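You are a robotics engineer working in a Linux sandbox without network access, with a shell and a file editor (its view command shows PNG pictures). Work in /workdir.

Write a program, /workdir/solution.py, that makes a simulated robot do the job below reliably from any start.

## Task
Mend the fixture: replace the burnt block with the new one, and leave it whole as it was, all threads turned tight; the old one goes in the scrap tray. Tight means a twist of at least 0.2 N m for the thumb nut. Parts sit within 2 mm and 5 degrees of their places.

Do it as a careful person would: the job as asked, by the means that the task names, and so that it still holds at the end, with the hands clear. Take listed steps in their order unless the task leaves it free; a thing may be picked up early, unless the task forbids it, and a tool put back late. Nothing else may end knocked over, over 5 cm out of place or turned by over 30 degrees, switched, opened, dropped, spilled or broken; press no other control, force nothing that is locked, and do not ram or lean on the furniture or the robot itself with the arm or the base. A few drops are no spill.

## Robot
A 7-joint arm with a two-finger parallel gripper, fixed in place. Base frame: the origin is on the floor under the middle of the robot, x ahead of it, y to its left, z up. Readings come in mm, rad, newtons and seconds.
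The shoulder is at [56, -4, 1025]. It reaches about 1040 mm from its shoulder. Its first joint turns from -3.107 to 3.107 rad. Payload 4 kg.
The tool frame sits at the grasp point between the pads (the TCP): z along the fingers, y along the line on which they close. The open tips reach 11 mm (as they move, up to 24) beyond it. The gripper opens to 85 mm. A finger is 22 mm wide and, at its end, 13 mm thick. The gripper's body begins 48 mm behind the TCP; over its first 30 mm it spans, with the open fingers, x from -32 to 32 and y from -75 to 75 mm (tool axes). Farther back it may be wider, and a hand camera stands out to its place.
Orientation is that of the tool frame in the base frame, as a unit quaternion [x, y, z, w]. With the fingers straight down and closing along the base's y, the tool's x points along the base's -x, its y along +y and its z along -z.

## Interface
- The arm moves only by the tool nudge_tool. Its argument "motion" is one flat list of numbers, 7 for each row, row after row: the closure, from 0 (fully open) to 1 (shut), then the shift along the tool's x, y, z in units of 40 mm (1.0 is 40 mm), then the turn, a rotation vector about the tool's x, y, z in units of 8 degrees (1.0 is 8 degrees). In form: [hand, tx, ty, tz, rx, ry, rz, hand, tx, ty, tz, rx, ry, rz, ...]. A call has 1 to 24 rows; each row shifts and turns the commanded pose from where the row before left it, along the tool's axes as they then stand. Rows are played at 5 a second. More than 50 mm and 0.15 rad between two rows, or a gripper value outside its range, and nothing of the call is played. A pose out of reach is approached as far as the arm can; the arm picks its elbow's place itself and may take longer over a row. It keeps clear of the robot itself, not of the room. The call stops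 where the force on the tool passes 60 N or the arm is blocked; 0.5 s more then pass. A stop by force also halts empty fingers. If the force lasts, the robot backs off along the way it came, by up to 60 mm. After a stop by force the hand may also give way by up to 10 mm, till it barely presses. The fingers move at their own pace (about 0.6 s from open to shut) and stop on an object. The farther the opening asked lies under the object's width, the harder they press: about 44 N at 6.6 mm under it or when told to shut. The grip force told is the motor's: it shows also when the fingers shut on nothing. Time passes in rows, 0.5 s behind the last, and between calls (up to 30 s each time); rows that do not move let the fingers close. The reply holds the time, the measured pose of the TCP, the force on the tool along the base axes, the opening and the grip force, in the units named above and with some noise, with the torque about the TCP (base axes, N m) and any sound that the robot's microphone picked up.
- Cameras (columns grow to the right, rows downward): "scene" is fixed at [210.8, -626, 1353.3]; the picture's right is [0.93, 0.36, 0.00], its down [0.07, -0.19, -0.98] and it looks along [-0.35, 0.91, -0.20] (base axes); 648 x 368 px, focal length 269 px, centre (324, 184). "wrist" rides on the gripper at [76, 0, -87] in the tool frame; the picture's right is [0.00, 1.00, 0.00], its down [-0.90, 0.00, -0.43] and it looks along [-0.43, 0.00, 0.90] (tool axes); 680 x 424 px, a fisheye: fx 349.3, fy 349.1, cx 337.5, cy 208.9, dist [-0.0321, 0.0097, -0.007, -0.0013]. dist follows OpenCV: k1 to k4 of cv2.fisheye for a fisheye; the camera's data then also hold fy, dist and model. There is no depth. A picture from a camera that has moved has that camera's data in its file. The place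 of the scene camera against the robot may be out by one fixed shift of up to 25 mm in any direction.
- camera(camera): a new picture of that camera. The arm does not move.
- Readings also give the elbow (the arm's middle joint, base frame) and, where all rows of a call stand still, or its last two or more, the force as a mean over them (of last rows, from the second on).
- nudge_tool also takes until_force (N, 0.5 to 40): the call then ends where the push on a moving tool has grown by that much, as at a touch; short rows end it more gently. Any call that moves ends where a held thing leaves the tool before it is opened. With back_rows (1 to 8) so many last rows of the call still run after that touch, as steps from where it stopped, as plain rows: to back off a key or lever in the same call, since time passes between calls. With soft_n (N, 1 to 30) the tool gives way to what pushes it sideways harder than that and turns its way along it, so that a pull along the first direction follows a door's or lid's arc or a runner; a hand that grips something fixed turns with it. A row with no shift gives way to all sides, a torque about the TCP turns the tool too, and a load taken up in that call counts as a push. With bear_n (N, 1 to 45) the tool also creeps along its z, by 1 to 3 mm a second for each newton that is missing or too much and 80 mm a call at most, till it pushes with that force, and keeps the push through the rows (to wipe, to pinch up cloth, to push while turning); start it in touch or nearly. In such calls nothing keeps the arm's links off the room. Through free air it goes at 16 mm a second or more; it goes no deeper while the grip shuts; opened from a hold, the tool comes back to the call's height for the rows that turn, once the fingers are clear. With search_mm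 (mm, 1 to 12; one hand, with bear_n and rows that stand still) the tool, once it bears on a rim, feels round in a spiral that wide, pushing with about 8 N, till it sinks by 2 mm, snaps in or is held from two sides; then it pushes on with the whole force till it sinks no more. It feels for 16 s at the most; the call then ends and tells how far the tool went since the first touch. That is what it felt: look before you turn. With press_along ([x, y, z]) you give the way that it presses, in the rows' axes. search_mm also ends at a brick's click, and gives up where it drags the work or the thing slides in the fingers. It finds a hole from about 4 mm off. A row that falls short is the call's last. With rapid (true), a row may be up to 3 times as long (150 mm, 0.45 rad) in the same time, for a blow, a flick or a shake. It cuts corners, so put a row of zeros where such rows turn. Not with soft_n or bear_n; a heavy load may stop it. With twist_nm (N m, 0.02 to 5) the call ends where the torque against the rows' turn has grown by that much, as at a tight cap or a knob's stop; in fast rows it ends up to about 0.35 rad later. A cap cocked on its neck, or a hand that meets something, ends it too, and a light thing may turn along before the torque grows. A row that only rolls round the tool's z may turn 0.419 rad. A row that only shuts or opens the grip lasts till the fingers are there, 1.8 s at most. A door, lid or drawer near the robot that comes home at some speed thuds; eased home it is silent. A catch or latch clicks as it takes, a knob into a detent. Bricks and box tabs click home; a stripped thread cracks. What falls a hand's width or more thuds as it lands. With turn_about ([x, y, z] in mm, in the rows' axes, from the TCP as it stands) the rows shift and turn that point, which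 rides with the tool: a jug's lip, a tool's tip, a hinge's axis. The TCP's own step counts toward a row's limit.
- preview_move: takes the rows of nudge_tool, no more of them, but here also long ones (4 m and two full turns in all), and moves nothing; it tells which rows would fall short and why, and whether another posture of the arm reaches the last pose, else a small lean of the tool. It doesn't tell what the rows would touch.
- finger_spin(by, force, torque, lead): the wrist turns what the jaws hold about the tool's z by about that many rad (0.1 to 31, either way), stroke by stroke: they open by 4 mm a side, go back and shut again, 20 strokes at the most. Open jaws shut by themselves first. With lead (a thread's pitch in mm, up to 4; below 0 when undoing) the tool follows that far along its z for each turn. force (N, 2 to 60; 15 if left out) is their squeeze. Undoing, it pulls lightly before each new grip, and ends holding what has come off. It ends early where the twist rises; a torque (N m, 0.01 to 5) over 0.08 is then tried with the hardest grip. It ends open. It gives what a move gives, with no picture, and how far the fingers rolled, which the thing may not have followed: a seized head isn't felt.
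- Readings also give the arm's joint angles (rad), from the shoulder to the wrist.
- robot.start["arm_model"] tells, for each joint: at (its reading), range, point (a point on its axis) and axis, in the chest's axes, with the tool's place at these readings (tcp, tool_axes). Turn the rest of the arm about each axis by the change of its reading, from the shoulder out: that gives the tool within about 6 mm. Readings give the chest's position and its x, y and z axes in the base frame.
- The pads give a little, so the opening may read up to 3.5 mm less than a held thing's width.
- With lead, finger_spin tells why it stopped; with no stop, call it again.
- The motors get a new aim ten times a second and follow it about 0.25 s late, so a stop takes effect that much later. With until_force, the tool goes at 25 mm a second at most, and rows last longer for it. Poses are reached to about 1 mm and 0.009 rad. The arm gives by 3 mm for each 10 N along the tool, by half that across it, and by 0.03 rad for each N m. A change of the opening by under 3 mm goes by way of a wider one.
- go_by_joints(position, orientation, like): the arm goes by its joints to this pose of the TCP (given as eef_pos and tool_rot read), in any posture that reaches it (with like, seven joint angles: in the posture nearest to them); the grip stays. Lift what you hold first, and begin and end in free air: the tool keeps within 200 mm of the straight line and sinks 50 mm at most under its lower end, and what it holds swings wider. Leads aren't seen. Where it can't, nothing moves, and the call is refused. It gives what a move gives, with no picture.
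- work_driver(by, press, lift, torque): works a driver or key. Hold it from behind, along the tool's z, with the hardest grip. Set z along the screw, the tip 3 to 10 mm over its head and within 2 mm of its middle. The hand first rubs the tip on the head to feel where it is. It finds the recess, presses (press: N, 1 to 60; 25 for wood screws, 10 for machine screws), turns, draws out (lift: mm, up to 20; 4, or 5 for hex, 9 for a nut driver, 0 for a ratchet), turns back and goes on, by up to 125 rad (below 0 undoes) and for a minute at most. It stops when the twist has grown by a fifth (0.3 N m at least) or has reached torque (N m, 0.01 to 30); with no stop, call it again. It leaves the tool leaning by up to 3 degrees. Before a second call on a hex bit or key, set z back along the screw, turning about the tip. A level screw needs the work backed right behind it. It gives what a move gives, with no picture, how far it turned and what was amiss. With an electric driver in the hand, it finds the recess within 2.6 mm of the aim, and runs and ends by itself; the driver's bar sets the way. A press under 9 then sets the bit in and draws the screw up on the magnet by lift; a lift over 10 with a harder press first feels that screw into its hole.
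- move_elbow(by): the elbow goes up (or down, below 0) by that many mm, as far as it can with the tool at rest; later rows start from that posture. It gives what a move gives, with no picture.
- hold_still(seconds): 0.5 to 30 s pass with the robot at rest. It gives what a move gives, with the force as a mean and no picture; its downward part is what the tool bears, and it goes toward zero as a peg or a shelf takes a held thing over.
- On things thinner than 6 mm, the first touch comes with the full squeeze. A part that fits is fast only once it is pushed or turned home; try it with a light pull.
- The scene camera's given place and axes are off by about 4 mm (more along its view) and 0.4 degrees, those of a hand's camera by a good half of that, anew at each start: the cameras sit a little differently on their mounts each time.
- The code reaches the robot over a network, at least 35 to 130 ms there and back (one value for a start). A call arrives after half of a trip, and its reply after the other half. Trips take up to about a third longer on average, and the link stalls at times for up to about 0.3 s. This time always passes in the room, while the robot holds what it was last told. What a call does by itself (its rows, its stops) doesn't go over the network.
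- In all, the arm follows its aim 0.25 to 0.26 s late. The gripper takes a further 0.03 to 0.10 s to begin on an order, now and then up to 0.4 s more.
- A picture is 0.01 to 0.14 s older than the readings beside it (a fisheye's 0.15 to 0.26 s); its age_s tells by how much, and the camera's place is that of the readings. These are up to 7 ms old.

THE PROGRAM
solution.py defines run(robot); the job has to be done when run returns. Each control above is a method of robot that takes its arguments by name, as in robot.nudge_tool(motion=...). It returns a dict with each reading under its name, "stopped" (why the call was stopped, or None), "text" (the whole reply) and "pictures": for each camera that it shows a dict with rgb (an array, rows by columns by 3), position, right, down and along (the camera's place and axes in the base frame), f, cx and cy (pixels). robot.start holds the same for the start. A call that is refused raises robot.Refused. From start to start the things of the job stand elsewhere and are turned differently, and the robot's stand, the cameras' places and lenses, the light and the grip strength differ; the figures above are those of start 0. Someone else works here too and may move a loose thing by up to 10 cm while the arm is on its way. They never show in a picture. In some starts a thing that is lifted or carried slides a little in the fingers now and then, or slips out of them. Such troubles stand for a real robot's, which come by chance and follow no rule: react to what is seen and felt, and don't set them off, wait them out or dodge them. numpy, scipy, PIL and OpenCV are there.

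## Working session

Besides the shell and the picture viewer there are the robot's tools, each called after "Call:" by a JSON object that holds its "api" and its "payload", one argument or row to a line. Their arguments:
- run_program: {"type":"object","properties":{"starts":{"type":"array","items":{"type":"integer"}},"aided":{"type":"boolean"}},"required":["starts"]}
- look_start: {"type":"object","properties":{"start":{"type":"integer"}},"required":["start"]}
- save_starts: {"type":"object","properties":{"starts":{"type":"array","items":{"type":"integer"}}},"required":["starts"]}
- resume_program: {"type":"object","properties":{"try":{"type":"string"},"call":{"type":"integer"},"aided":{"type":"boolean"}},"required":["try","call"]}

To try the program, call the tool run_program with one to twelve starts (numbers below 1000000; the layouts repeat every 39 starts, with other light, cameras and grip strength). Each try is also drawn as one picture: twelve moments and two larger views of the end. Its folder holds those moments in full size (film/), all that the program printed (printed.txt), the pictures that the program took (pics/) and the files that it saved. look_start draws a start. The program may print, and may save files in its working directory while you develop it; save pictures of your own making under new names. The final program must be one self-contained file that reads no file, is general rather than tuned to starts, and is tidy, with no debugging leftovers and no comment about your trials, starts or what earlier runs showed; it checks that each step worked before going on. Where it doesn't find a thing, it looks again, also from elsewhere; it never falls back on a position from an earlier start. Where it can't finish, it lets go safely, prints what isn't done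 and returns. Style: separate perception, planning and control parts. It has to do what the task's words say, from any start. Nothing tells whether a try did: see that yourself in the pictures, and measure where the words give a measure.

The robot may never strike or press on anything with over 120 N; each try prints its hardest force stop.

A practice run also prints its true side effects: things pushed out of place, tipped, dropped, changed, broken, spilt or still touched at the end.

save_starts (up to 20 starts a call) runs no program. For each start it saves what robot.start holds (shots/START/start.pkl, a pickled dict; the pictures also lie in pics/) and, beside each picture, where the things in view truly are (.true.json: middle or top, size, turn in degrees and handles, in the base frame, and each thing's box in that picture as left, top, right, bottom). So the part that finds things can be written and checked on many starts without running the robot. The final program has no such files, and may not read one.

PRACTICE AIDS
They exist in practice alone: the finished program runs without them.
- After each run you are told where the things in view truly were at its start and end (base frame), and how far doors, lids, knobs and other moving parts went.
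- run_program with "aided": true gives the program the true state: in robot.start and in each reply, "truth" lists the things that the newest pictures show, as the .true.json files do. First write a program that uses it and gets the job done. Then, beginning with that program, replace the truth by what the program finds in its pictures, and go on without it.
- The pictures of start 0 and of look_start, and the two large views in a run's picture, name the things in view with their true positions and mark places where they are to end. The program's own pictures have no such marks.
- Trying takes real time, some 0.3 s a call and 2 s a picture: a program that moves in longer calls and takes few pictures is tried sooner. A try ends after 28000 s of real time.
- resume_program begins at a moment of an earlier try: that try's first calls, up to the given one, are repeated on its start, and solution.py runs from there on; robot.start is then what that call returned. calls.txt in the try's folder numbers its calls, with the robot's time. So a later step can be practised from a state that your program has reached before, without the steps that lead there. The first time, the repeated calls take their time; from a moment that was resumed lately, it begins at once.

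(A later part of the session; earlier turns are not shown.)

```bash
cd /workdir && python3 - <<'E'
import glob,re,os
import numpy as np
rows=[]
for d in sorted(glob.glob('runs/04[79]_*')+glob.glob('runs/05[123]_*')):
    if not os.path.exists(d+'/notes.txt'): continue
    N=open(d+'/notes.txt').read().split('\n')
    for name in ('left','right'):
        try:
            a=next(k for k,l in enumerate(N) if f'STEP screw on the {name}' in l); b=next(k for k,l in enumerate(N) if k>a and 'STEP' in l)
            seat=[l for l in N[a:b] if '] turn' in l][-1]
            a=next(k for k,l in enumerate(N) if f'STEP tighten the {name}' in l); b=next(k for k,l in enumerate(N) if k>a and 'STEP' in l)
        except StopIteration: continue
        T=[seat]+[l for l in N[a:b] if '] turn' in l]
        s=''
        for l in T:
            br=re.findall(r'\[([^\]]*)\]',l)
            m=[float(x) for x in br[-1].split(',')]
            s+=f"{l.split()[2]:>5} {l.split()[3][0]} {m[2]:6.2f} g{l.split()[-1]:>5} |"
        print(d[5:].ljust(18),name[0],s)
E
```

```text
047_start15        l   -16 T  -0.04 g35.00 |  -49 F   0.47 g34.90 |  -29 F   0.33 g34.50 |   -1 T  -0.25 g34.60 |
047_start15        r   -17 T  -0.10 g35.40 |  -49 F   0.28 g35.10 |  -30 F   0.54 g34.60 |    0 T  -0.04 g34.30 |
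047_start20        l    -8 T  -0.17 g44.40 |  -49 F   0.39 g44.90 |  -29 F   0.47 g44.70 |   -1 T  -0.14 g44.40 |
047_start20        r   -14 T  -0.08 g44.90 |  -50 F   0.33 g44.60 |  -30 F   0.23 g44.60 |   -5 T  -0.24 g44.70 |
047_start2003      l   -14 T  -0.09 g37.70 |  -49 F   0.34 g37.60 |  -29 F   0.40 g37.80 |   -1 T  -0.11 g37.70 |
047_start2003      r   -20 T  -0.14 g37.70 |  -49 F   0.42 g38.00 |  -30 F   0.28 g37.30 |   -9 T  -0.18 g38.30 |
047_start2020      l   -10 T  -0.12 g48.70 |  -49 F   0.32 g48.80 |  -29 F   0.54 g49.20 |    0 T  -0.06 g48.10 |
047_start2020      r   -18 T  -0.07 g48.60 |  -49 F   0.42 g48.80 |  -30 F   0.10 g49.00 |  -10 T  -0.16 g49.20 |
047_start2058      l   -18 T  -0.11 g37.50 |  -49 F   0.54 g37.10 |  -30 F   0.33 g37.60 |   -1 T  -0.28 g37.60 |
047_start2058      r   -19 T  -0.20 g37.90 |  -49 F   0.42 g38.20 |  -30 F   0.45 g38.20 |   -1 T  -0.18 g37.70 |
047_start2067      l   -11 T  -0.14 g49.80 |  -49 F   0.41 g49.90 |  -29 F   0.37 g49.50 |   -1 T  -0.03 g49.20 |
047_start2067      r   -21 T  -0.13 g49.70 |  -49 F   0.48 g50.40 |  -29 F   0.30 g49.80 |   -1 T  -0.19 g50.00 |
047_start2084      l    -7 T  -0.15 g44.30 |  -49 F   0.22 g45.10 |  -29 F   0.64 g44.70 |   -1 T  -0.16 g44.90 |
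047_start2084      r   -18 T  -0.08 g45.30 |  -50 F   0.39 g44.90 |  -29 F   0.17 g44.50 |   -9 T  -0.18 g44.90 |
047_start2102      l   -20 T  -0.05 g47.60 |  -49 F   0.59 g47.80 |  -29 F   0.31 g48.20 |   -1 T  -0.29 g47.90 |
047_start2102      r   -19 T  -0.16 g47.70 |  -49 F   0.55 g48.50 |  -29 F   0.20 g47.60 |  -11 T   0.12 g47.90 |
047_start2131      l    -9 T  -0.18 g45.50 |  -49 F   0.45 g45.90 |  -29 F   0.38 g46.20 |    0 T  -0.22 g46.60 |
047_start2131      r   -20 T  -0.22 g45.30 |  -50 F   0.34 g45.90 |  -30 F   0.16 g45.30 |   -5 T   0.04 g46.20 |
047_start2134      l   -13 T  -0.06 g41.50 |  -49 F   0.52 g42.20 |  -29 F   0.48 g41.70 |   -1 T  -0.23 g41.70 |
047_start2134      r   -18 T  -0.09 g41.60 |  -49 F   0.42 g41.80 |  -29 F   0.47 g41.80 |   -1 T  -0.27 g41.60 |
047_start2139      l   -14 T  -0.13 g36.60 |  -49 F   0.41 g37.10 |  -29 F   0.51 g36.90 |   -1 T  -0.11 g36.90 |
047_start2139      r   -18 T  -0.10 g36.60 |  -49 F   0.39 g36.50 |  -29 F   0.50 g36.80 |   -1 T  -0.33 g36.70 |
047_start2140      l    -9 T  -0.17 g49.80 |  -49 F   0.33 g49.60 |  -29 F   0.56 g49.50 |    0 T  -0.10 g49.40 |
047_start2140      r   -16 T  -0.09 g49.70 |  -49 F   0.25 g50.00 |  -30 F   0.19 g50.10 |   -7 T  -0.23 g49.90 |
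049_start127852    l   -13 T  -0.16 g38.10 |  -49 F   0.52 g37.10 |  -29 F   0.49 g37.90 |   -1 T  -0.23 g38.00 |
049_start127852    r   -20 T  -0.14 g37.90 |  -50 F   0.06 g37.90 |  -30 F   0.25 g37.60 |  -10 T  -0.10 g37.10 |
049_start16        l   -14 T  -0.17 g39.20 |  -49 F   0.55 g39.10 |  -29 F   0.38 g38.40 |   -1 T  -0.20 g38.60 |
049_start16        r   -16 T  -0.10 g38.50 |  -49 F   0.31 g39.00 |  -30 F   0.15 g38.90 |   -5 T  -0.12 g38.90 |
049_start171644    l   -12 T  -0.14 g38.50 |  -49 F   0.35 g38.90 |  -29 F   0.51 g39.00 |   -1 T  -0.09 g38.90 |
049_start171644    r   -17 T  -0.11 g38.60 |  -50 F   0.26 g39.00 |  -30 F   0.19 g38.90 |   -4 T  -0.32 g38.50 |
049_start193855    l   -22 T  -0.14 g38.00 |  -49 F   0.17 g37.50 |  -29 F   0.54 g37.70 |   -1 T  -0.23 g37.60 |
049_start193855    r   -21 T  -0.02 g37.70 |  -49 F   0.49 g38.00 |  -30 F   0.32 g37.50 |   -1 T  -0.17 g37.90 |
049_start2020      l    -7 T  -0.15 g48.10 |  -49 F   0.40 g49.00 |  -29 F   0.55 g48.60 |    0 T  -0.13 g49.20 |
049_start2020      r   -22 T  -0.16 g48.40 |  -49 F   0.51 g48.30 |  -29 F   0.36 g48.60 |  -13 T   0.07 g48.80 |
049_start2058      l   -12 T  -0.18 g37.70 |  -49 F   0.20 g37.70 |  -29 F   0.57 g37.60 |   -1 T  -0.25 g37.90 |
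049_start2058      r   -15 T  -0.14 g38.10 |  -49 F   0.32 g38.00 |  -30 F   0.18 g38.20 |   -4 T  -0.24 g38.20 |
049_start2102      l   -16 T  -0.15 g47.40 |  -50 F   0.20 g47.80 |  -30 F   0.30 g47.80 |   -1 T  -0.10 g47.50 |
049_start2102      r   -21 T  -0.11 g48.20 |  -49 F   0.49 g47.50 |  -29 F   0.20 g48.00 |  -11 T  -0.29 g48.10 |
049_start2138      l   -15 T  -0.20 g41.70 |  -49 F   0.42 g41.60 |  -30 F   0.28 g41.20 |   -8 T  -0.34 g41.60 |
049_start2138      r   -18 T  -0.10 g41.70 |  -49 F   0.34 g41.70 |  -29 F   0.18 g41.60 |   -7 T  -0.16 g42.00 |
049_start2144      l    -7 T  -0.16 g46.70 |  -49 F   0.28 g46.50 |  -29 F   0.58 g46.80 |    0 T  -0.11 g46.50 |
049_start2144      r   -20 T  -0.08 g46.10 |  -49 F   0.32 g46.60 |  -30 F   0.20 g46.70 |   -8 T  -0.15 g47.10 |
049_start832049    l   -11 T  -0.16 g41.70 |  -50 F   0.14 g42.20 |  -29 F   0.40 g41.30 |    0 T   0.03 g41.60 |
049_start832049    r   -24 T  -0.14 g41.50 |  -50 F   0.22 g41.00 |  -29 F   0.50 g41.50 |   -1 T  -0.11 g42.00 |
049_start881506    l   -20 T  -0.07 g42.40 |  -49 F   0.37 g42.90 |  -29 F   0.47 g42.50 |  -19 T  -0.11 g42.80 |
049_start881506    r   -22 T  -0.19 g43.00 |  -49 F   0.26 g42.90 |  -29 F   0.64 g43.00 |    0 T  -0.28 g43.30 |
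049_start950696    l    -8 T  -0.17 g45.60 |  -50 F   0.24 g45.90 |  -29 F   0.31 g45.50 |   -2 T  -0.05 g45.70 |
049_start950696    r   -22 T  -0.16 g46.10 |  -49 F   0.31 g46.00 |  -30 F   0.19 g45.50 |   -9 T  -0.25 g46.00 |
051_start16        l   -17 T  -0.17 g38.60 |  -49 F   0.35 g38.70 |  -29 F   0.43 g38.30 |   -1 T  -0.26 g38.90 |
051_start16        r   -22 T  -0.19 g38.90 |  -49 F   0.21 g39.20 |  -30 F   0.20 g38.90 |   -6 T  -0.10 g39.00 |
051_start2005      l   -12 T  -0.15 g38.00 |  -49 F   0.38 g38.30 |  -29 F   0.48 g37.20 |   -1 T  -0.18 g38.10 |
051_start2005      r   -18 T  -0.12 g37.70 |  -50 F   0.37 g37.90 |  -30 F   0.14 g37.50 |   -6 T  -0.27 g37.80 |
051_start2038      l   -18 T  -0.13 g39.70 |  -49 F   0.57 g39.60 |  -29 F   0.34 g40.40 |  -17 T  -0.29 g39.80 |
051_start2038      r   -16 T  -0.12 g39.60 |  -49 F   0.30 g40.30 |  -29 F   0.22 g39.50 |   -3 T  -0.36 g39.40 |
051_start2044      l    -8 T  -0.22 g49.00 |  -49 F   0.41 g48.20 |  -29 F   0.50 g48.50 |    0 T  -0.10 g49.20 |
051_start2044      r   -15 T  -0.08 g48.50 |  -50 F   0.33 g48.90 |  -30 F   0.11 g49.50 |   -4 T  -0.21 g48.70 |
051_start2110      l   -12 T  -0.15 g45.20 |  -49 F   0.18 g46.00 |  -29 F   0.57 g45.50 |    0 T  -0.15 g46.40 |
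051_start2110      r   -13 T  -0.18 g46.20 |  -49 F   0.18 g46.10 |  -29 F   0.31 g45.50 |    0 T  -0.03 g45.80 |
051_start2114      l   -12 T  -0.16 g36.70 |  -49 F   0.33 g36.90 |  -29 F   0.45 g36.90 |   -1 T  -0.22 g36.50 |
051_start2114      r   -14 T  -0.08 g36.70 |  -50 F   0.19 g36.70 |  -29 F   0.33 g36.90 |   -1 T  -0.19 g37.10 |
051_start2129      l   -14 T  -0.15 g40.30 |  -50 F   0.23 g39.20 |  -29 F   0.33 g39.60 |   -1 T  -0.10 g40.70 |
051_start2129      r   -14 T  -0.17 g40.10 |  -50 F   0.20 g40.20 |  -29 F   0.32 g40.20 |   -2 T  -0.16 g39.50 |
051_start2148      l   -19 T  -0.12 g46.80 |  -49 F   0.60 g46.80 |  -29 F   0.46 g47.00 |   -1 T  -0.25 g46.60 |
051_start2148      r   -11 T  -0.11 g46.70 |  -50 F   0.22 g46.30 |  -29 F   0.31 g46.80 |   -1 T  -0.16 g46.90 |
051_start26        l   -12 T  -0.09 g37.40 |  -49 F   0.52 g37.60 |  -29 F   0.39 g37.50 |   -1 T  -0.26 g37.70 |
051_start26        r   -18 T  -0.20 g38.20 |  -49 F   0.17 g37.30 |  -30 F   0.22 g37.70 |   -2 T  -0.33 g37.60 |
051_start482400    l   -12 T  -0.14 g48.90 |  -49 F   0.35 g48.40 |  -29 F   0.34 g48.60 |   -1 T  -0.33 g48.50 |
051_start482400    r   -20 T  -0.10 g48.80 |  -49 F   0.46 g49.00 |  -30 F   0.35 g48.90 |  -14 T   0.00 g48.90 |
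052_start162486    l   -18 T  -0.15 g38.00 |  -49 F   0.41 g37.70 |  -30 F   0.19 g37.60 |   -7 T  -0.06 g38.00 |
052_start162486    r   -24 T  -0.12 g37.50 |  -49 F   0.40 g37.50 |  -29 F   0.21 g38.00 |   -8 T  -0.22 g37.50 |
052_start201914    l   -16 T  -0.22 g46.50 |  -50 F   0.09 g47.00 |  -29 F   0.29 g46.40 |   -1 T  -0.15 g46.90 |
052_start201914    r   -18 T  -0.17 g47.10 |  -49 F   0.38 g46.20 |  -30 F   0.14 g46.60 |   -7 T  -0.20 g46.80 |
052_start228440    l   -16 T  -0.20 g40.70 |  -49 F   0.29 g40.40 |  -30 F   0.16 g40.80 |   -3 T  -0.16 g41.30 |
052_start228440    r   -18 T  -0.13 g40.90 |  -50 F   0.25 g40.70 |  -30 F   0.09 g41.00 |   -4 T  -0.08 g41.70 |
052_start405906    l   -10 T  -0.15 g38.10 |  -49 F   0.44 g38.20 |  -29 F   0.52 g38.10 |   -1 T  -0.13 g38.00 |
052_start405906    r   -19 T  -0.07 g37.80 |  -49 F   0.37 g37.50 |  -29 F   0.50 g37.90 |   -1 T  -0.23 g37.50 |
052_start503608    l    -6 T  -0.13 g46.30 |  -49 F   0.35 g45.80 |  -29 F   0.49 g45.70 |    0 T   0.00 g45.40 |
052_start503608    r   -22 T  -0.14 g45.70 |  -49 F   0.40 g45.80 |  -30 F   0.21 g46.10 |   -7 T  -0.03 g45.70 |
052_start520890    l    -9 T  -0.13 g44.70 |  -50 F   0.13 g44.80 |  -29 F   0.52 g44.70 |    0 T  -0.23 g44.50 |
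052_start520890    r   -21 T  -0.19 g44.70 |  -49 F   0.30 g45.20 |  -30 F  -0.09 g44.80 |   -8 T  -0.36 g45.20 |
052_start545638    l   -15 T  -0.15 g48.60 |  -49 F   0.37 g47.40 |  -29 F   0.26 g47.90 |   -1 T  -0.11 g47.40 |
052_start545638    r   -18 T  -0.15 g48.20 |  -50 F   0.14 g48.00 |  -30 F   0.41 g48.10 |   -1 T  -0.20 g47.70 |
052_start548229    l   -10 T  -0.19 g37.80 |  -50 F   0.27 g38.00 |  -30 F   0.27 g38.00 |   -1 T  -0.29 g37.60 |
052_start548229    r   -18 T  -0.16 g38.20 |  -49 F   0.33 g37.60 |  -30 F   0.13 g37.40 |   -2 T  -0.46 g38.00 |
052_start575048    l   -12 T  -0.13 g44.70 |  -49 F   0.18 g44.70 |  -29 F   0.28 g44.80 |   -1 T  -0.29 g44.60 |
052_start575048    r   -23 T  -0.22 g44.60 |  -49 F   0.42 g44.80 |  -30 F   0.18 g44.50 |  -11 T  -0.12 g45.10 |
052_start677134    l   -27 T  -0.18 g47.60 |  -49 F   0.51 g47.70 |  -29 F   0.43 g47.50 |   -1 T  -0.18 g47.70 |
052_start677134    r   -18 T  -0.07 g47.60 |  -49 F   0.46 g48.20 |  -30 F   0.27 g47.90 |  -10 T   0.04 g48.00 |
052_start965439    l   -15 T  -0.08 g36.80 |  -49 F   0.61 g36.80 |  -30 F   0.33 g37.40 |   -2 T  -0.37 g36.80 |
052_start965439    r   -24 T  -0.12 g36.40 |  -49 F   0.34 g36.60 |  -29 F   0.34 g36.60 |  -20 F   0.15 g36.20 |  -49 F   0.16 g37.40 |  -29 F   0.36 g36.80 |    0 T  -0.07 g36.40 |
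052_start98441     l   -11 T  -0.17 g42.10 |  -50 F   0.17 g41.50 |  -29 F   0.41 g42.00 |    0 T  -0.07 g41.80 |
052_start98441     r   -17 T  -0.17 g41.70 |  -49 F   0.28 g42.10 |  -30 F   0.37 g41.70 |   -4 T   0.04 g42.30 |
053_start103184    l   -12 T  -0.18 g36.80 |  -49 F   0.46 g36.70 |  -29 F   0.44 g36.60 |   -1 T  -0.28 g36.90 |
053_start103184    r   -18 T  -0.10 g36.80 |  -49 F   0.50 g36.30 |  -29 F   0.41 g36.40 |   -1 T  -0.14 g36.80 |
053_start173977    l   -21 T  -0.18 g40.10 |  -49 F   0.46 g40.00 |  -30 F   0.24 g39.50 |   -9 T  -0.16 g39.90 |
053_start173977    r   -21 T  -0.14 g40.00 |  -49 F   0.35 g39.70 |  -30 F   0.21 g39.80 |   -6 T  -0.14 g40.10 |
053_start175822    l   -15 T  -0.21 g36.50 |  -49 F   0.36 g36.70 |  -30 F   0.48 g37.20 |   -1 T  -0.22 g36.30 |
053_start175822    r   -24 T  -0.10 g36.60 |  -50 F   0.21 g36.50 |  -30 F   0.21 g36.80 |   -4 T  -0.18 g37.20 |
053_start245119    l   -14 T  -0.17 g44.10 |  -50 F   0.22 g44.10 |  -29 F   0.47 g43.40 |   -1 T  -0.16 g43.60 |
053_start245119    r   -11 T  -0.10 g43.70 |  -50 F   0.17 g43.40 |  -29 F   0.20 g43.80 |    0 T  -0.08 g43.50 |
053_start359768    l   -20 T  -0.06 g44.40 |  -49 F   0.50 g44.90 |  -29 F   0.35 g44.40 |  -14 T   0.03 g45.50 |
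053_start359768    r   -20 T  -0.18 g44.40 |  -49 F   0.28 g45.10 |  -30 F   0.11 g44.60 |  -10 T  -0.21 g44.60 |
053_start506490    l   -15 T  -0.11 g49.80 |  -49 F   0.49 g49.50 |  -30 F   0.00 g49.20 |  -10 T  -0.30 g49.80 |
053_start506490    r   -19 T  -0.07 g49.80 |  -49 F   0.29 g49.70 |  -30 F   0.26 g50.00 |   -9 T  -0.20 g49.40 |
053_start637971    l   -21 T  -0.09 g48.10 |  -49 F   0.59 g47.70 |  -29 F   0.32 g47.10 |  -19 F   0.39 g47.50 |  -49 F   0.45 g47.80 |  -29 F   0.37 g47.50 |   -1 T   0.02 g47.90 |
053_start637971    r   -23 T  -0.09 g47.80 |  -49 F   0.44 g47.40 |  -29 F   0.52 g47.50 |   -1 T  -0.04 g47.60 |
053_start693114    l   -13 T  -0.17 g35.80 |  -49 F   0.30 g36.00 |  -30 F   0.29 g36.10 |   -2 T  -0.13 g35.60 |
053_start693114    r   -22 T  -0.13 g35.40 |  -49 F   0.39 g35.60 |  -30 F   0.19 g35.50 |   -5 T  -0.24 g36.40 |
053_start697864    l   -18 T  -0.12 g37.70 |  -49 F   0.49 g38.40 |  -30 F   0.21 g37.70 |  -10 T  -0.23 g37.90 |
053_start697864    r   -22 T  -0.15 g37.80 |  -49 F   0.30 g37.80 |  -30 F   0.22 g37.90 |  -10 T  -0.23 g37.60 |
053_start814124    l   -12 T  -0.15 g44.70 |  -50 F   0.22 g45.10 |  -29 F   0.41 g44.30 |    0 T  -0.16 g45.00 |
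053_start814124    r   -18 T  -0.17 g44.90 |  -50 F   0.28 g44.60 |  -30 F   0.22 g44.90 |   -6 T   0.11 g45.30 |
053_start863721    l   -17 T  -0.09 g44.00 |  -49 F   0.51 g43.50 |  -29 F   0.45 g43.00 |   -1 T  -0.20 g43.50 |
053_start863721    r   -19 T  -0.15 g43.50 |  -50 F   0.42 g44.10 |  -30 F   0.18 g43.40 |   -7 T  -0.24 g44.20 |
053_start889310    l    -8 T  -0.08 g48.90 |  -50 F   0.16 g48.70 |  -29 F   0.51 g48.70 |   -1 T   0.04 g48.30 |
053_start889310    r   -18 T  -0.05 g48.50 |  -49 F   0.32 g48.40 |  -30 F   0.16 g48.70 |   -6 T   0.05 g48.90 |
```

```bash
cd /workdir && python3 - <<'E'
import glob,re,os
import numpy as np
free=0; early=0; un={}; ang=[]
for d in sorted(glob.glob('runs/04[1-9]_*')+glob.glob('runs/05[123]_*')):
    if not os.path.exists(d+'/notes.txt'): continue
    N=open(d+'/notes.txt').read().split('\n')
    for name in ('left','right'):
        try:
            a=next(k for k,l in enumerate(N) if f'STEP take off the {name}' in l); b=next(k for k,l in enumerate(N) if k>a and 'STEP' in l)
            U=[l for l in N[a:b] if '] turn' in l]; un[len(U)]=un.get(len(U),0)+1
            if len(U)!=9: print('unscrew',d,name,[l.split()[2] for l in U])
            ang+= [int(l.split()[2]) for l in U]
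            a=next(k for k,l in enumerate(N) if f'STEP screw on the {name}' in l); b=next(k for k,l in enumerate(N) if k>a and 'STEP' in l)
        except StopIteration: continue
        T=[l for l in N[a:b] if '] turn' in l]
        free+=len(T)-1; e=[l for l in T[:-1] if l.split()[3]=='True']; early+=len(e)
        if e or len(T)!=9: print('screw',d,name,[(l.split()[2],l.split()[3][0]) for l in T])
print('free strokes',free,'early twist stops',early,'unscrew stroke counts',un,'median stroke',np.median(ang))
E
```

```text
unscrew runs/043_start2115 left ['270', '270', '270', '270', '270', '270', '270', '270', '270', '270', '270']
free strokes 1664 early twist stops 0 unscrew stroke counts {9: 209, 11: 1} median stroke 270.0
```

```bash
cd /workdir && sed -n 1,470p solution.py
```

```text
"""Mend the fixture: swap its burnt block for the new one and screw the clamp plate down again.

Lengths are in mm, angles in rad, poses are 4 x 4 matrices in the robot's base frame.
The parts of this file: geometry, models of the parts, perception, planning, control, the job.
"""
from collections import namedtuple

import cv2
import numpy as np
from scipy.spatial import ConvexHull
from scipy.spatial.transform import Rotation

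# ----------------------------------------------------------------------------------------------
# Geometry
# ----------------------------------------------------------------------------------------------

UP = np.array([0.0, 0.0, 1.0])
DEG = np.pi / 180


def pose(place=(0, 0, 0), turn=(0, 0, 0)):
    """A pose from a place and a rotation vector or matrix."""
    turn = np.asarray(turn, float)
    result = np.eye(4)
    result[:3, :3] = turn if turn.ndim == 2 else Rotation.from_rotvec(turn).as_matrix()
    result[:3, 3] = place
    return result


def level(x, y, z, yaw=0.0):
    return pose((x, y, z), (0, 0, yaw))


def inverse(frame):
    return pose(-frame[:3, :3].T @ frame[:3, 3], frame[:3, :3].T)


def apply(frame, points):
    return np.asarray(points, float) @ frame[:3, :3].T + frame[:3, 3]


def shifted(frame, shift):
    return pose(frame[:3, 3] + shift, frame[:3, :3])


def rotvec(matrix):
    return Rotation.from_matrix(matrix[:3, :3]).as_rotvec()


def heading(vector):
    return np.arctan2(vector[1], vector[0])


def tilt(frame):
    """The angle between a frame's z axis and the vertical, upward."""
    return np.arccos(np.clip(frame[2, 2], -1, 1))


def wrap(angle, period=2 * np.pi):
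    return (angle + period / 2) % period - period / 2


def unit(vectors):
    return vectors / np.maximum(np.linalg.norm(vectors, axis=-1, keepdims=True), 1e-9)


def apart(a, b):
    """The level distance between two poses."""
    return np.hypot(*(a[:2, 3] - b[:2, 3]))


# ----------------------------------------------------------------------------------------------
# Models of the parts
#
# A loose part's frame lies in the middle of its underside, x along its length. The fixture's
# frame lies on its deck between the two studs, x along the plate, y toward the copper ring.
# ----------------------------------------------------------------------------------------------

STUD_X, STUD_TOP, PIN_TOP = 46.0, 26.0, 5.0
PLATE_Z, NUT_Z, GUIDE_TOP = 5.9, 13.8, 7.0
DECK = (-75.0, 75.0, -22.0, 150.0)
DECK_HEIGHT = 35.0
RING = (0.0, 84.0, 0.8)
WINDOW_X, WINDOW_Y = 11.6, 9.7
PITCH, THREAD_LENGTH = 1.0, 6.5
TRAY_FLOOR, TRAY_RIM = 4.0, 30.0
FINGER_REACH, FINGER_WIDTH, FINGER_THICKNESS = 23.5, 22.0, 13.0


def circle(centre, radius, count):
    """Points and tangents along a level circle."""
    angles = (np.arange(count) + 0.5) * 2 * np.pi / count
    spokes = np.column_stack([np.cos(angles), np.sin(angles), np.zeros(count)])
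    return np.array(centre) + radius * spokes, np.cross(UP, spokes)


def line(start, end, spacing):
    """Points and tangents along a straight edge, without its corners."""
    start, way = np.array(start, float), np.subtract(end, start)
    count = max(2, int(np.linalg.norm(way) / spacing))
    return start + np.linspace(0, 1, count + 2)[1:-1, None] * way, np.tile(unit(way), (count, 1))


def rectangle(x0, x1, y0, y1, z, spacing):
    corners = [(x0, y0, z), (x1, y0, z), (x1, y1, z), (x0, y1, z)]
    return [line(corners[i - 1], corners[i], spacing) for i in range(4)]


def rim(radius, z, side):
    """A circle round the z axis that is an edge only on its near (1) or its far (-1) side."""
    points, tangents = circle((0, 0, z), radius, 48)
    return points, tangents, side * np.cross(tangents, UP)


def box(x0, x1, y0, y1, z0, z1):
    """A convex solid as outward normals and their offsets."""
    return np.vstack([np.eye(3), -np.eye(3)]), np.array([x1, y1, z1, -x0, -y0, -z0], float)


def drum(radius, z0, z1, x=0.0):
    spokes = circle((0, 0, 0), 1.0, 16)[0]
    return np.vstack([spokes, UP, -UP]), np.r_[radius + x * spokes[:, 0], z1, -z0]


class Shape:
    """The edges by which a rigid thing is seen and the convex solids with which it hides."""

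    def __init__(self, edges, solids):
        self.points = np.vstack([edge[0] for edge in edges] or [np.zeros((0, 3))])
        self.tangents = np.vstack([edge[1] for edge in edges] or [np.zeros((0, 3))])
        self.facing = np.vstack([edge[2] if len(edge) > 2 else 0 * edge[0] for edge in edges] or [np.zeros((0, 3))])
        self.solids = solids

    def distances(self, points):
        """About how far each point is from the solids; below 0 inside."""
        return np.min([(points @ normals.T - offsets).max(1) for normals, offsets in self.solids], axis=0)

    def hides(self, eye, points):
        """Which points cannot be seen from the eye; all in the shape's own frame."""
        hidden = np.zeros(len(points), bool)
        for normals, offsets in self.solids:
            rate = (eye - points) @ normals.T + 1e-9
            crossing = (offsets - 0.3 - points @ normals.T) / rate
            hidden |= np.where(rate < 0, crossing, 0).max(1) < np.where(rate > 0, crossing, 1).min(1)
        return hidden

    def skin(self):
        """Points about 1 mm apart on the outside of a part's solids, and their normals."""
        grid = np.mgrid[-60:61, -18:19, 0:27].reshape(3, -1).T
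        depth, outward = np.full(len(grid), np.inf), np.zeros(grid.shape)
        for normals, offsets in self.solids:
            heights = grid @ normals.T - offsets
            nearer = heights.max(1) < depth
            depth[nearer], outward[nearer] = heights.max(1)[nearer], normals[heights.argmax(1)[nearer]]
        outer = np.abs(depth + 0.4) < 0.5
        return (grid - depth[:, None] * outward)[outer], outward[outer]


def fixture_shape():
    """The fixture as it is met, with the plate and the nuts on."""
    edges = [circle(RING, 21.8, 40), circle(RING, 8.0, 20)]
    solids = [box(-60, 60, -18, 18, 0, NUT_Z - 0.3), box(-11, 11, -9, 9, 0, 23)]
    for side in (-1, 1):
        edges.append(circle((side * STUD_X, 0, NUT_Z + 16.8), 3.45, 16))
        edges.append(line((-32, side * 17.9, NUT_Z - 0.1), (32, side * 17.9, NUT_Z - 0.1), 3))
        solids.append(drum(13.5, NUT_Z + 7, NUT_Z + 16.6, side * STUD_X))
        for y in (32.15, 105.15):
            edges += rectangle(side * 45.1, side * 54.85, y, y + 29.7, GUIDE_TOP, 3)
    return Shape(edges, solids)


def bare_fixture_shape():
    """The deck with its foot, guides, studs, collars and pins."""
    solids = [box(*DECK, -DECK_HEIGHT, 0), box(-91, 91, -5, 133, -DECK_HEIGHT, 4 - DECK_HEIGHT),
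              box(-45, 45, 135, 145, 0, GUIDE_TOP)]
    for side in (-1, 1):
        solids += [box(side * 50 - 5, side * 50 + 5, y, y + 30, 0, GUIDE_TOP) for y in (32, 105)]
        solids += [drum(3, 0, STUD_TOP, side * STUD_X), drum(8, 0, PLATE_Z - 0.3, side * STUD_X),
                   drum(1.8, 0, PIN_TOP, side * 19)]
    return Shape([], solids)


def nut_shape():
    edges = [circle((0, 0, 16.9), 3.65, 32), rim(13.4, 16.9, 1), rim(13.85, 16.3, -1), rim(13.8, 8.2, 1),
             circle((0, 0, 0), 3.4, 16), circle((0, 0, 0), 7.5, 24)]
    return Shape(edges, [drum(13.2, 8.2, 16.3), drum(7.5, 0, 8.7)])


def plate_shape():
    edges = rectangle(-59.9, 59.9, -17.9, 17.9, 7.8, 3) + rectangle(-59.9, 59.9, -17.9, 17.9, 0.1, 3)
    edges += rectangle(-WINDOW_X, WINDOW_X, -WINDOW_Y, WINDOW_Y, 7.8, 2)
    edges += [circle((side * STUD_X, 0, 7.8), 3.7, 20) for side in (-1, 1)]
    return Shape(edges, [box(-60, 60, -18, 18, 0, 7.8)])


def turned_over(plate):
    """The pose in which the plate fills the same room with its other face up."""
    return plate @ pose((0, 0, PLATE.top), (np.pi, 0, 0))


def block_shape():
    edges = rectangle(-26, 26, -11, 11, 6, 2) + rectangle(-26, 26, -11, 11, 0, 2)
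    for side in (-1, 1):
        edges += [circle((side * 19, 0, z), 2.45, 14) for z in (0, 6)]
        edges.append(line((side * 10.9, -7, 6), (side * 10.9, 7, 6), 2))
        points, tangents = line((side * 10.95, -7, 19), (side * 10.95, 7, 19), 2)
        edges.append((points, tangents, np.tile((-side, 0, 0), (len(points), 1))))
    prongs = [drum(1.5, 19, 26, side * 4.5) for side in (-1, 1)]
    return Shape(edges, [box(-26, 26, -11, 11, 0, 6), box(-11, 11, -9, 9, 5, 19.2), *prongs])


def tray_shape():
    walls = [box(x - 2, x + 2, -75, 75, 0, TRAY_RIM) for x in (-58, 58)]
    return Shape([], walls + [box(-60, 60, y - 2, y + 2, 0, TRAY_RIM) for y in (-73, 73)])


def hand_shape(gap):
    """The fingers with their links and the gripper's body, in the tool frame."""
    inner = gap / 2
    tip = FINGER_REACH - 12 * (gap / 85) ** 3
    solids = [box(-34, 34, -75, 75, -90, -46)]
    for y0, y1, x, z in ((inner - 1.5, inner + 15, 12.5, tip + 1), (inner + 3, inner + 45, 21, tip - 26)):
        solids += [box(-x, x, y0, y1, -50, z), box(-x, x, -y1, -y0, -50, z)]
    return Shape([], solids)


class Kind:
    """How a kind of part looks and how it is gripped.

    outline: length and width as seen from above, at the height 'seen_at'; top: its height;
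    colour: ranges of hue in degrees, saturation and value; symmetry: the turn about z after
    which it is the same; widths: what the fingers span across and along it; tips: how far over
    its underside the fingertips end; settles: the slope at which it may be let go.
    """

    def __init__(self, shape, outline, seen_at, top, colour, symmetry, widths=(), tips=0.0, settles=0.0):
        self.shape, self.outline, self.seen_at, self.top = shape, outline, seen_at, top
        self.colour, self.symmetry, self.widths, self.tips = colour, symmetry, widths, tips
        self.settles = settles
        self.skin, self.normals = shape.skin()


RED = ((-25, 13), (0.40, 1), (0.15, 1))
ORANGE = ((14, 46), (0.50, 1), (0.20, 1))
YELLOW = ((32, 70), (0.50, 1), (0.05, 1))
LEMON = ((39, 70), (0.50, 1), (0.05, 1))
COPPER = ((0, 70), (0.10, 1), (0.10, 1))
BROWN = ((-40, 45), (0.10, 0.75), (0.03, 0.45))
BLUE = ((203, 245), (0.22, 1), (0.12, 1))
TEAL = ((130, 203), (0.15, 1), (0.10, 1))
GREY = ((-60, 300), (0, 0.24), (0.22, 1))

FIXTURE, BARE_FIXTURE = fixture_shape(), bare_fixture_shape()
GROUND = Shape([], [box(*DECK, -DECK_HEIGHT, 0), box(-2000, 2000, -2000, 2000, -500, -DECK_HEIGHT)])
NUT = Kind(nut_shape(), (25, 25), 13, 17, RED, 0, (27,), 3.5, 12 * DEG)
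PLATE = Kind(plate_shape(), (120, 36), 8, 8, GREY, np.pi, (36,), -6.0, 8 * DEG)
RAIL = Kind(Shape([], [box(-WINDOW_X, WINDOW_X, WINDOW_Y, 18, 0, 7.8)]), (23, 8), 8, 8, GREY, np.pi, settles=8 * DEG)
BESIDE_RAIL = Shape([], [box(x0, x1, -18, y1, 0, 7.8) for x0, x1, y1 in
                         ((-60, -WINDOW_X, 18), (WINDOW_X, 60, 18), (-60, 60, -WINDOW_Y))])
NEW_BLOCK = Kind(block_shape(), (52, 22), 6, 26, ORANGE, np.pi, (18, 22), 7.5, 25 * DEG)
OLD_BLOCK = Kind(block_shape(), (52, 22), 6, 26, BROWN, np.pi, (18, 22), 7.5, np.pi)
TRAY = Kind(tray_shape(), (120, 150), TRAY_RIM, TRAY_RIM, YELLOW, np.pi)

# ----------------------------------------------------------------------------------------------
# Perception
# ----------------------------------------------------------------------------------------------

MOUNT_DOUBT = np.array([3.0, 3.0, 4.0, 0.005, 0.005, 0.005])
EDGE_CONTRAST, EDGE_CONTRAST_RANGE = 0.07, (3.3, 7.0)
WARM_GREY = np.array([1.0, 0.955, 0.895])


def white_balance(rgb):
    """Gains for red, green and blue that undo the colour cast, judged by the room's warm grey floor and walls."""
    pixels = rgb[::4, ::4].reshape(-1, 3)
    tints = np.log(pixels[(pixels.max(1) > 30) & (pixels.max(1) < 245)] / WARM_GREY + 1)
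    tints -= tints.mean(1, keepdims=True)
    cast = np.zeros(3)
    for _ in range(4):
        cast = np.median(tints[np.argsort(np.linalg.norm(tints - cast, axis=1))[:len(tints) // 2]], axis=0)
    return np.exp(cast.max() - cast).astype(np.float32)


class View:
    """One picture of the fisheye hand camera, with the places of the camera and the tool.

    faintest: for each pixel the least contrast that counts as an edge; it is lower in the shade.
    """

    def __init__(self, picture, tool, gap, mount_error, gains):
        self.rgb = picture["rgb"].astype(np.float32)
        balanced = np.minimum(self.rgb * gains / 255, 1)
        self.hsv = cv2.cvtColor(cv2.GaussianBlur(balanced, (0, 0), 0.7), cv2.COLOR_RGB2HSV)
        self.faintest = np.clip(EDGE_CONTRAST * cv2.GaussianBlur(self.rgb.max(2), (0, 0), 2.0), *EDGE_CONTRAST_RANGE)
        axes = np.column_stack([picture["right"], picture["down"], picture["along"]])
        self.stated = pose(picture["position"], rotvec(axes))
        self.camera = self.stated @ mount_error
        self.focal = np.array([picture["f"], picture["fy"]])
        self.centre = np.array([picture["cx"], picture["cy"]])
        self.lens = np.r_[np.asarray(picture["dist"])[::-1], 1.0]
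        self.tool, self.hand = tool, hand_shape(gap)

    def pixels(self, local):
        """Pixels of points given in the camera's frame."""
        radius = np.hypot(local[..., 0], local[..., 1])
        angle = np.minimum(np.arctan2(radius, local[..., 2]), 1.3)
        scale = angle * np.polyval(self.lens, angle ** 2) / np.maximum(radius, 1e-9)
        return local[..., :2] * scale[..., None] * self.focal + self.centre

    def project(self, points):
        return self.pixels(apply(inverse(self.camera), points))

    def ray(self, pixels):
        offset = (np.asarray(pixels) - self.centre) / self.focal
        angle = bent = np.minimum(np.linalg.norm(offset, axis=-1, keepdims=True), 1.2)
        for _ in range(8):
            angle = bent / np.polyval(self.lens, angle ** 2)
        return np.concatenate([unit(offset) * np.sin(angle), np.cos(angle)], axis=-1) @ self.camera[:3, :3].T

    def inside(self, pixels):
        size = np.array(self.rgb.shape[1::-1])
        in_lens = np.linalg.norm((pixels - self.centre) / self.focal, axis=-1) < 0.97
        return in_lens & np.all((pixels > 4) & (pixels < size - 5), axis=-1)

    def sees(self, points, things=()):
        """Which points are in the picture and behind neither the hand nor one of the things."""
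        seen = self.inside(self.project(points))
        for shape, place in [(self.hand, self.tool), *things]:
            local = inverse(place)
            seen &= ~shape.hides(apply(local, self.camera[:3, 3]), apply(local, points))
        return seen

    def mask(self, colour):
        (hue0, hue1), (sat0, sat1), (val0, val1) = colour
        hue, sat, val = cv2.split(self.hsv)
        hit = (hue - hue0) % 360 <= hue1 - hue0
        hit &= (sat >= sat0) & (sat <= sat1) & (val >= val0) & (val <= val1 + 0.01)
        return hit.astype(np.float32)

    def share(self, colour, points, things=()):
        """The share of the points in sight that show the colour; 0 if hardly any is in sight."""
        seen = self.sees(points, things)
        if seen.mean() < 0.2:
            return 0.0
        return float(sample(self.mask(colour), self.project(points[seen])[None]).mean())


def sample(image, pixels, smooth=cv2.INTER_LINEAR):
    return cv2.remap(image, pixels.astype(np.float32), None, smooth)


def edges_in_sight(view, shape, place, others):
    eye = apply(inverse(place), view.camera[:3, 3])
    facing = ((eye - shape.points) * shape.facing).sum(1) >= 0
    return facing & view.sees(apply(place, shape.points), [(shape, place), *others])


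def edge_normals(view, in_camera, points, tangents):
    pixels = view.pixels(apply(in_camera, points))
    along = unit(view.pixels(apply(in_camera, points + 0.1 * tangents)) - pixels)
    return pixels, along[:, ::-1] * [1, -1]


def nearest_edges(view, pixels, normals, reach):
    """For each pixel, the offset along its normal to the clearest edge near it, and its contrast."""
    steps = np.arange(-reach - 1.5, reach + 1.6, 0.5)
    lines = pixels[:, None] + steps[:, None] * normals[:, None]
    beside = 0.7 * normals[:, None, ::-1] * [1, -1]
    profile = sum(sample(view.rgb, lines + k * beside, cv2.INTER_CUBIC) for k in (-1, 0, 1)) / 3
    slope = np.linalg.norm(profile[:, 2:] - profile[:, :-2], axis=2)
    before, here, after, steps = slope[:, :-2], slope[:, 1:-1], slope[:, 2:], steps[2:-2]
    peaks = np.where((here >= before) & (here >= after), here, 0)
    best = np.arange(len(pixels)), (peaks * np.exp(-(steps / reach) ** 2)).argmax(1)
    bend = np.minimum(before[best] - 2 * here[best] + after[best], -1e-6)
    return steps[best[1]] + np.clip(0.25 * (before[best] - after[best]) / bend, -0.5, 0.5), peaks[best]


def match_edges(view, shape, in_camera, reach, others):
    """The shape's edge points in sight, where the picture shows them, and how clearly."""
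    seen = edges_in_sight(view, shape, view.camera @ in_camera, others)
    if not seen.any():
        return np.zeros((0, 3)), np.zeros((0, 2)), np.zeros((0, 2)), np.zeros(0)
    pixels, normals = edge_normals(view, in_camera, shape.points[seen], shape.tangents[seen])
    offsets, contrast = nearest_edges(view, pixels, normals, reach)
    found = pixels + offsets[:, None] * normals
    faintest = np.maximum(sample(view.faintest, found[None])[0], EDGE_CONTRAST_RANGE[0])
    return shape.points[seen], found, normals, np.clip(contrast / faintest - 1, 0, 1)


def fit_edges(views, shape, in_camera, doubt, reaches, others=()):
    """Least squares over unknowns x, expected 0 +- doubt, that lay a shape's edges on the views'.

    in_camera(x, view) is the shape's pose in that camera. Returns x and the share of the edge
    points in sight that ended on an edge of the picture.
    """
    def misses(x):
        return np.concatenate([((view.pixels(apply(in_camera(x, view), points)) - found) * normals).sum(1)
                               for view, (points, found, normals, _) in zip(views, matches)])

    x = np.zeros(len(doubt))
    for reach in reaches:
        matches = [match_edges(view, shape, in_camera(x, view), reach, others) for view in views]
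        clear = np.concatenate([match[3] for match in matches])
        if len(clear) < 20:
            return x, 0.0
        miss = misses(x)
        slopes = np.column_stack([(misses(x + 1e-3 * step) - miss) / 1e-3 for step in np.diag(doubt)])
        for _ in range(4):
            weighted = slopes.T * (clear / (1 + (miss / (0.25 * reach)) ** 2))
            step = -np.linalg.solve(weighted @ slopes + np.eye(len(x)), weighted @ miss + x / doubt)
            x, miss = x + step * doubt, miss + slopes @ step
    return x, float(np.mean(clear * (np.abs(miss) < 1.0)))


def nudged(place, x):
    """A pose shifted by x[:3] and turned by x[3:] about its origin, along the outer frame's axes."""
    return pose(place[:3, 3] + x[:3], pose(turn=x[3:])[:3, :3] @ place[:3, :3])


def fit_pose(views, shape, guess, doubt, others=(), reaches=(5, 3, 2, 2)):
    """The pose near the guess that suits the views best, and the share of edges that agree."""
    x, support = fit_edges(views, shape, lambda x, view: inverse(view.camera) @ nudged(guess, x),
                           np.array(doubt, float), reaches, others)
    return nudged(guess, x), support


def find_fixture(view):
    """Poses at which the view shows two red nuts, the copper ring or blue deck, and the edges; best first."""
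    count, _, stats, centres = cv2.connectedComponentsWithStats(view.mask(RED).astype(np.uint8))
    largest = sorted(range(1, count), key=lambda i: -stats[i, cv2.CC_STAT_AREA])[:12]
    rays = [view.ray(centres[i]) for i in largest if stats[i, cv2.CC_STAT_AREA] > 40]
    drops = [ray / -ray[2] for ray in rays if ray[2] < -0.3]
    ring, deck = circle(RING, 15, 16)[0], circle(RING, 34, 16)[0]
    found = []
    for left in drops:
        for right in drops:
            depth = 2 * STUD_X / max(np.linalg.norm(right - left), 1e-6)
            if not 80 < depth < 900:
                continue
            middle = view.camera[:3, 3] + depth * (left + right) / 2 - (NUT_Z + 12) * UP
            guess = level(*middle, heading(right - left))
            if max(view.share(COPPER, apply(guess, ring)), view.share(BLUE, apply(guess, deck))) > 0.5:
                found.append(fit_pose([view], FIXTURE, guess, (8, 8, 20, 1e-4, 1e-4, 0.1), (), (6, 4, 3, 2, 2)))
    return [place for place, support in sorted(found, key=lambda f: -f[1]) if support > 0.5]


def calibrate(views, guess):
    """The fixture's pose and the error of the camera's stated place, from views all round it."""
    def fixture(x):
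        return nudged(guess, np.r_[x[:3], 0, 0, x[3]])

    def in_camera(x, view):
        return inverse(view.stated @ pose(x[4:7], x[7:])) @ fixture(x)

    doubt = np.r_[10, 10, 10, 0.05, MOUNT_DOUBT]
    x, support = fit_edges(views, FIXTURE, in_camera, doubt, (14, 12, 9, 7, 5, 3, 2, 2))
    return fixture(x), pose(x[4:7], x[7:]), support


def outline_kernel(outline, yaw, scale):
    """A filter that rewards colour inside a turned rectangle and punishes it in a band round it."""
    half, band = np.array(outline) / 2, 9.0
    reach = int(np.linalg.norm(half + band) / scale) + 1
    x, y = np.meshgrid(*[np.arange(-reach, reach + 1) * scale] * 2)
    beyond = np.maximum(np.abs(x * np.cos(yaw) + y * np.sin(yaw)) - half[0],
                        np.abs(y * np.cos(yaw) - x * np.sin(yaw)) - half[1])
    inner, outer = beyond < 0, (beyond > 3) & (beyond < band)
    return (inner / inner.sum() - 0.7 * outer / outer.sum()).astype(np.float32)
```

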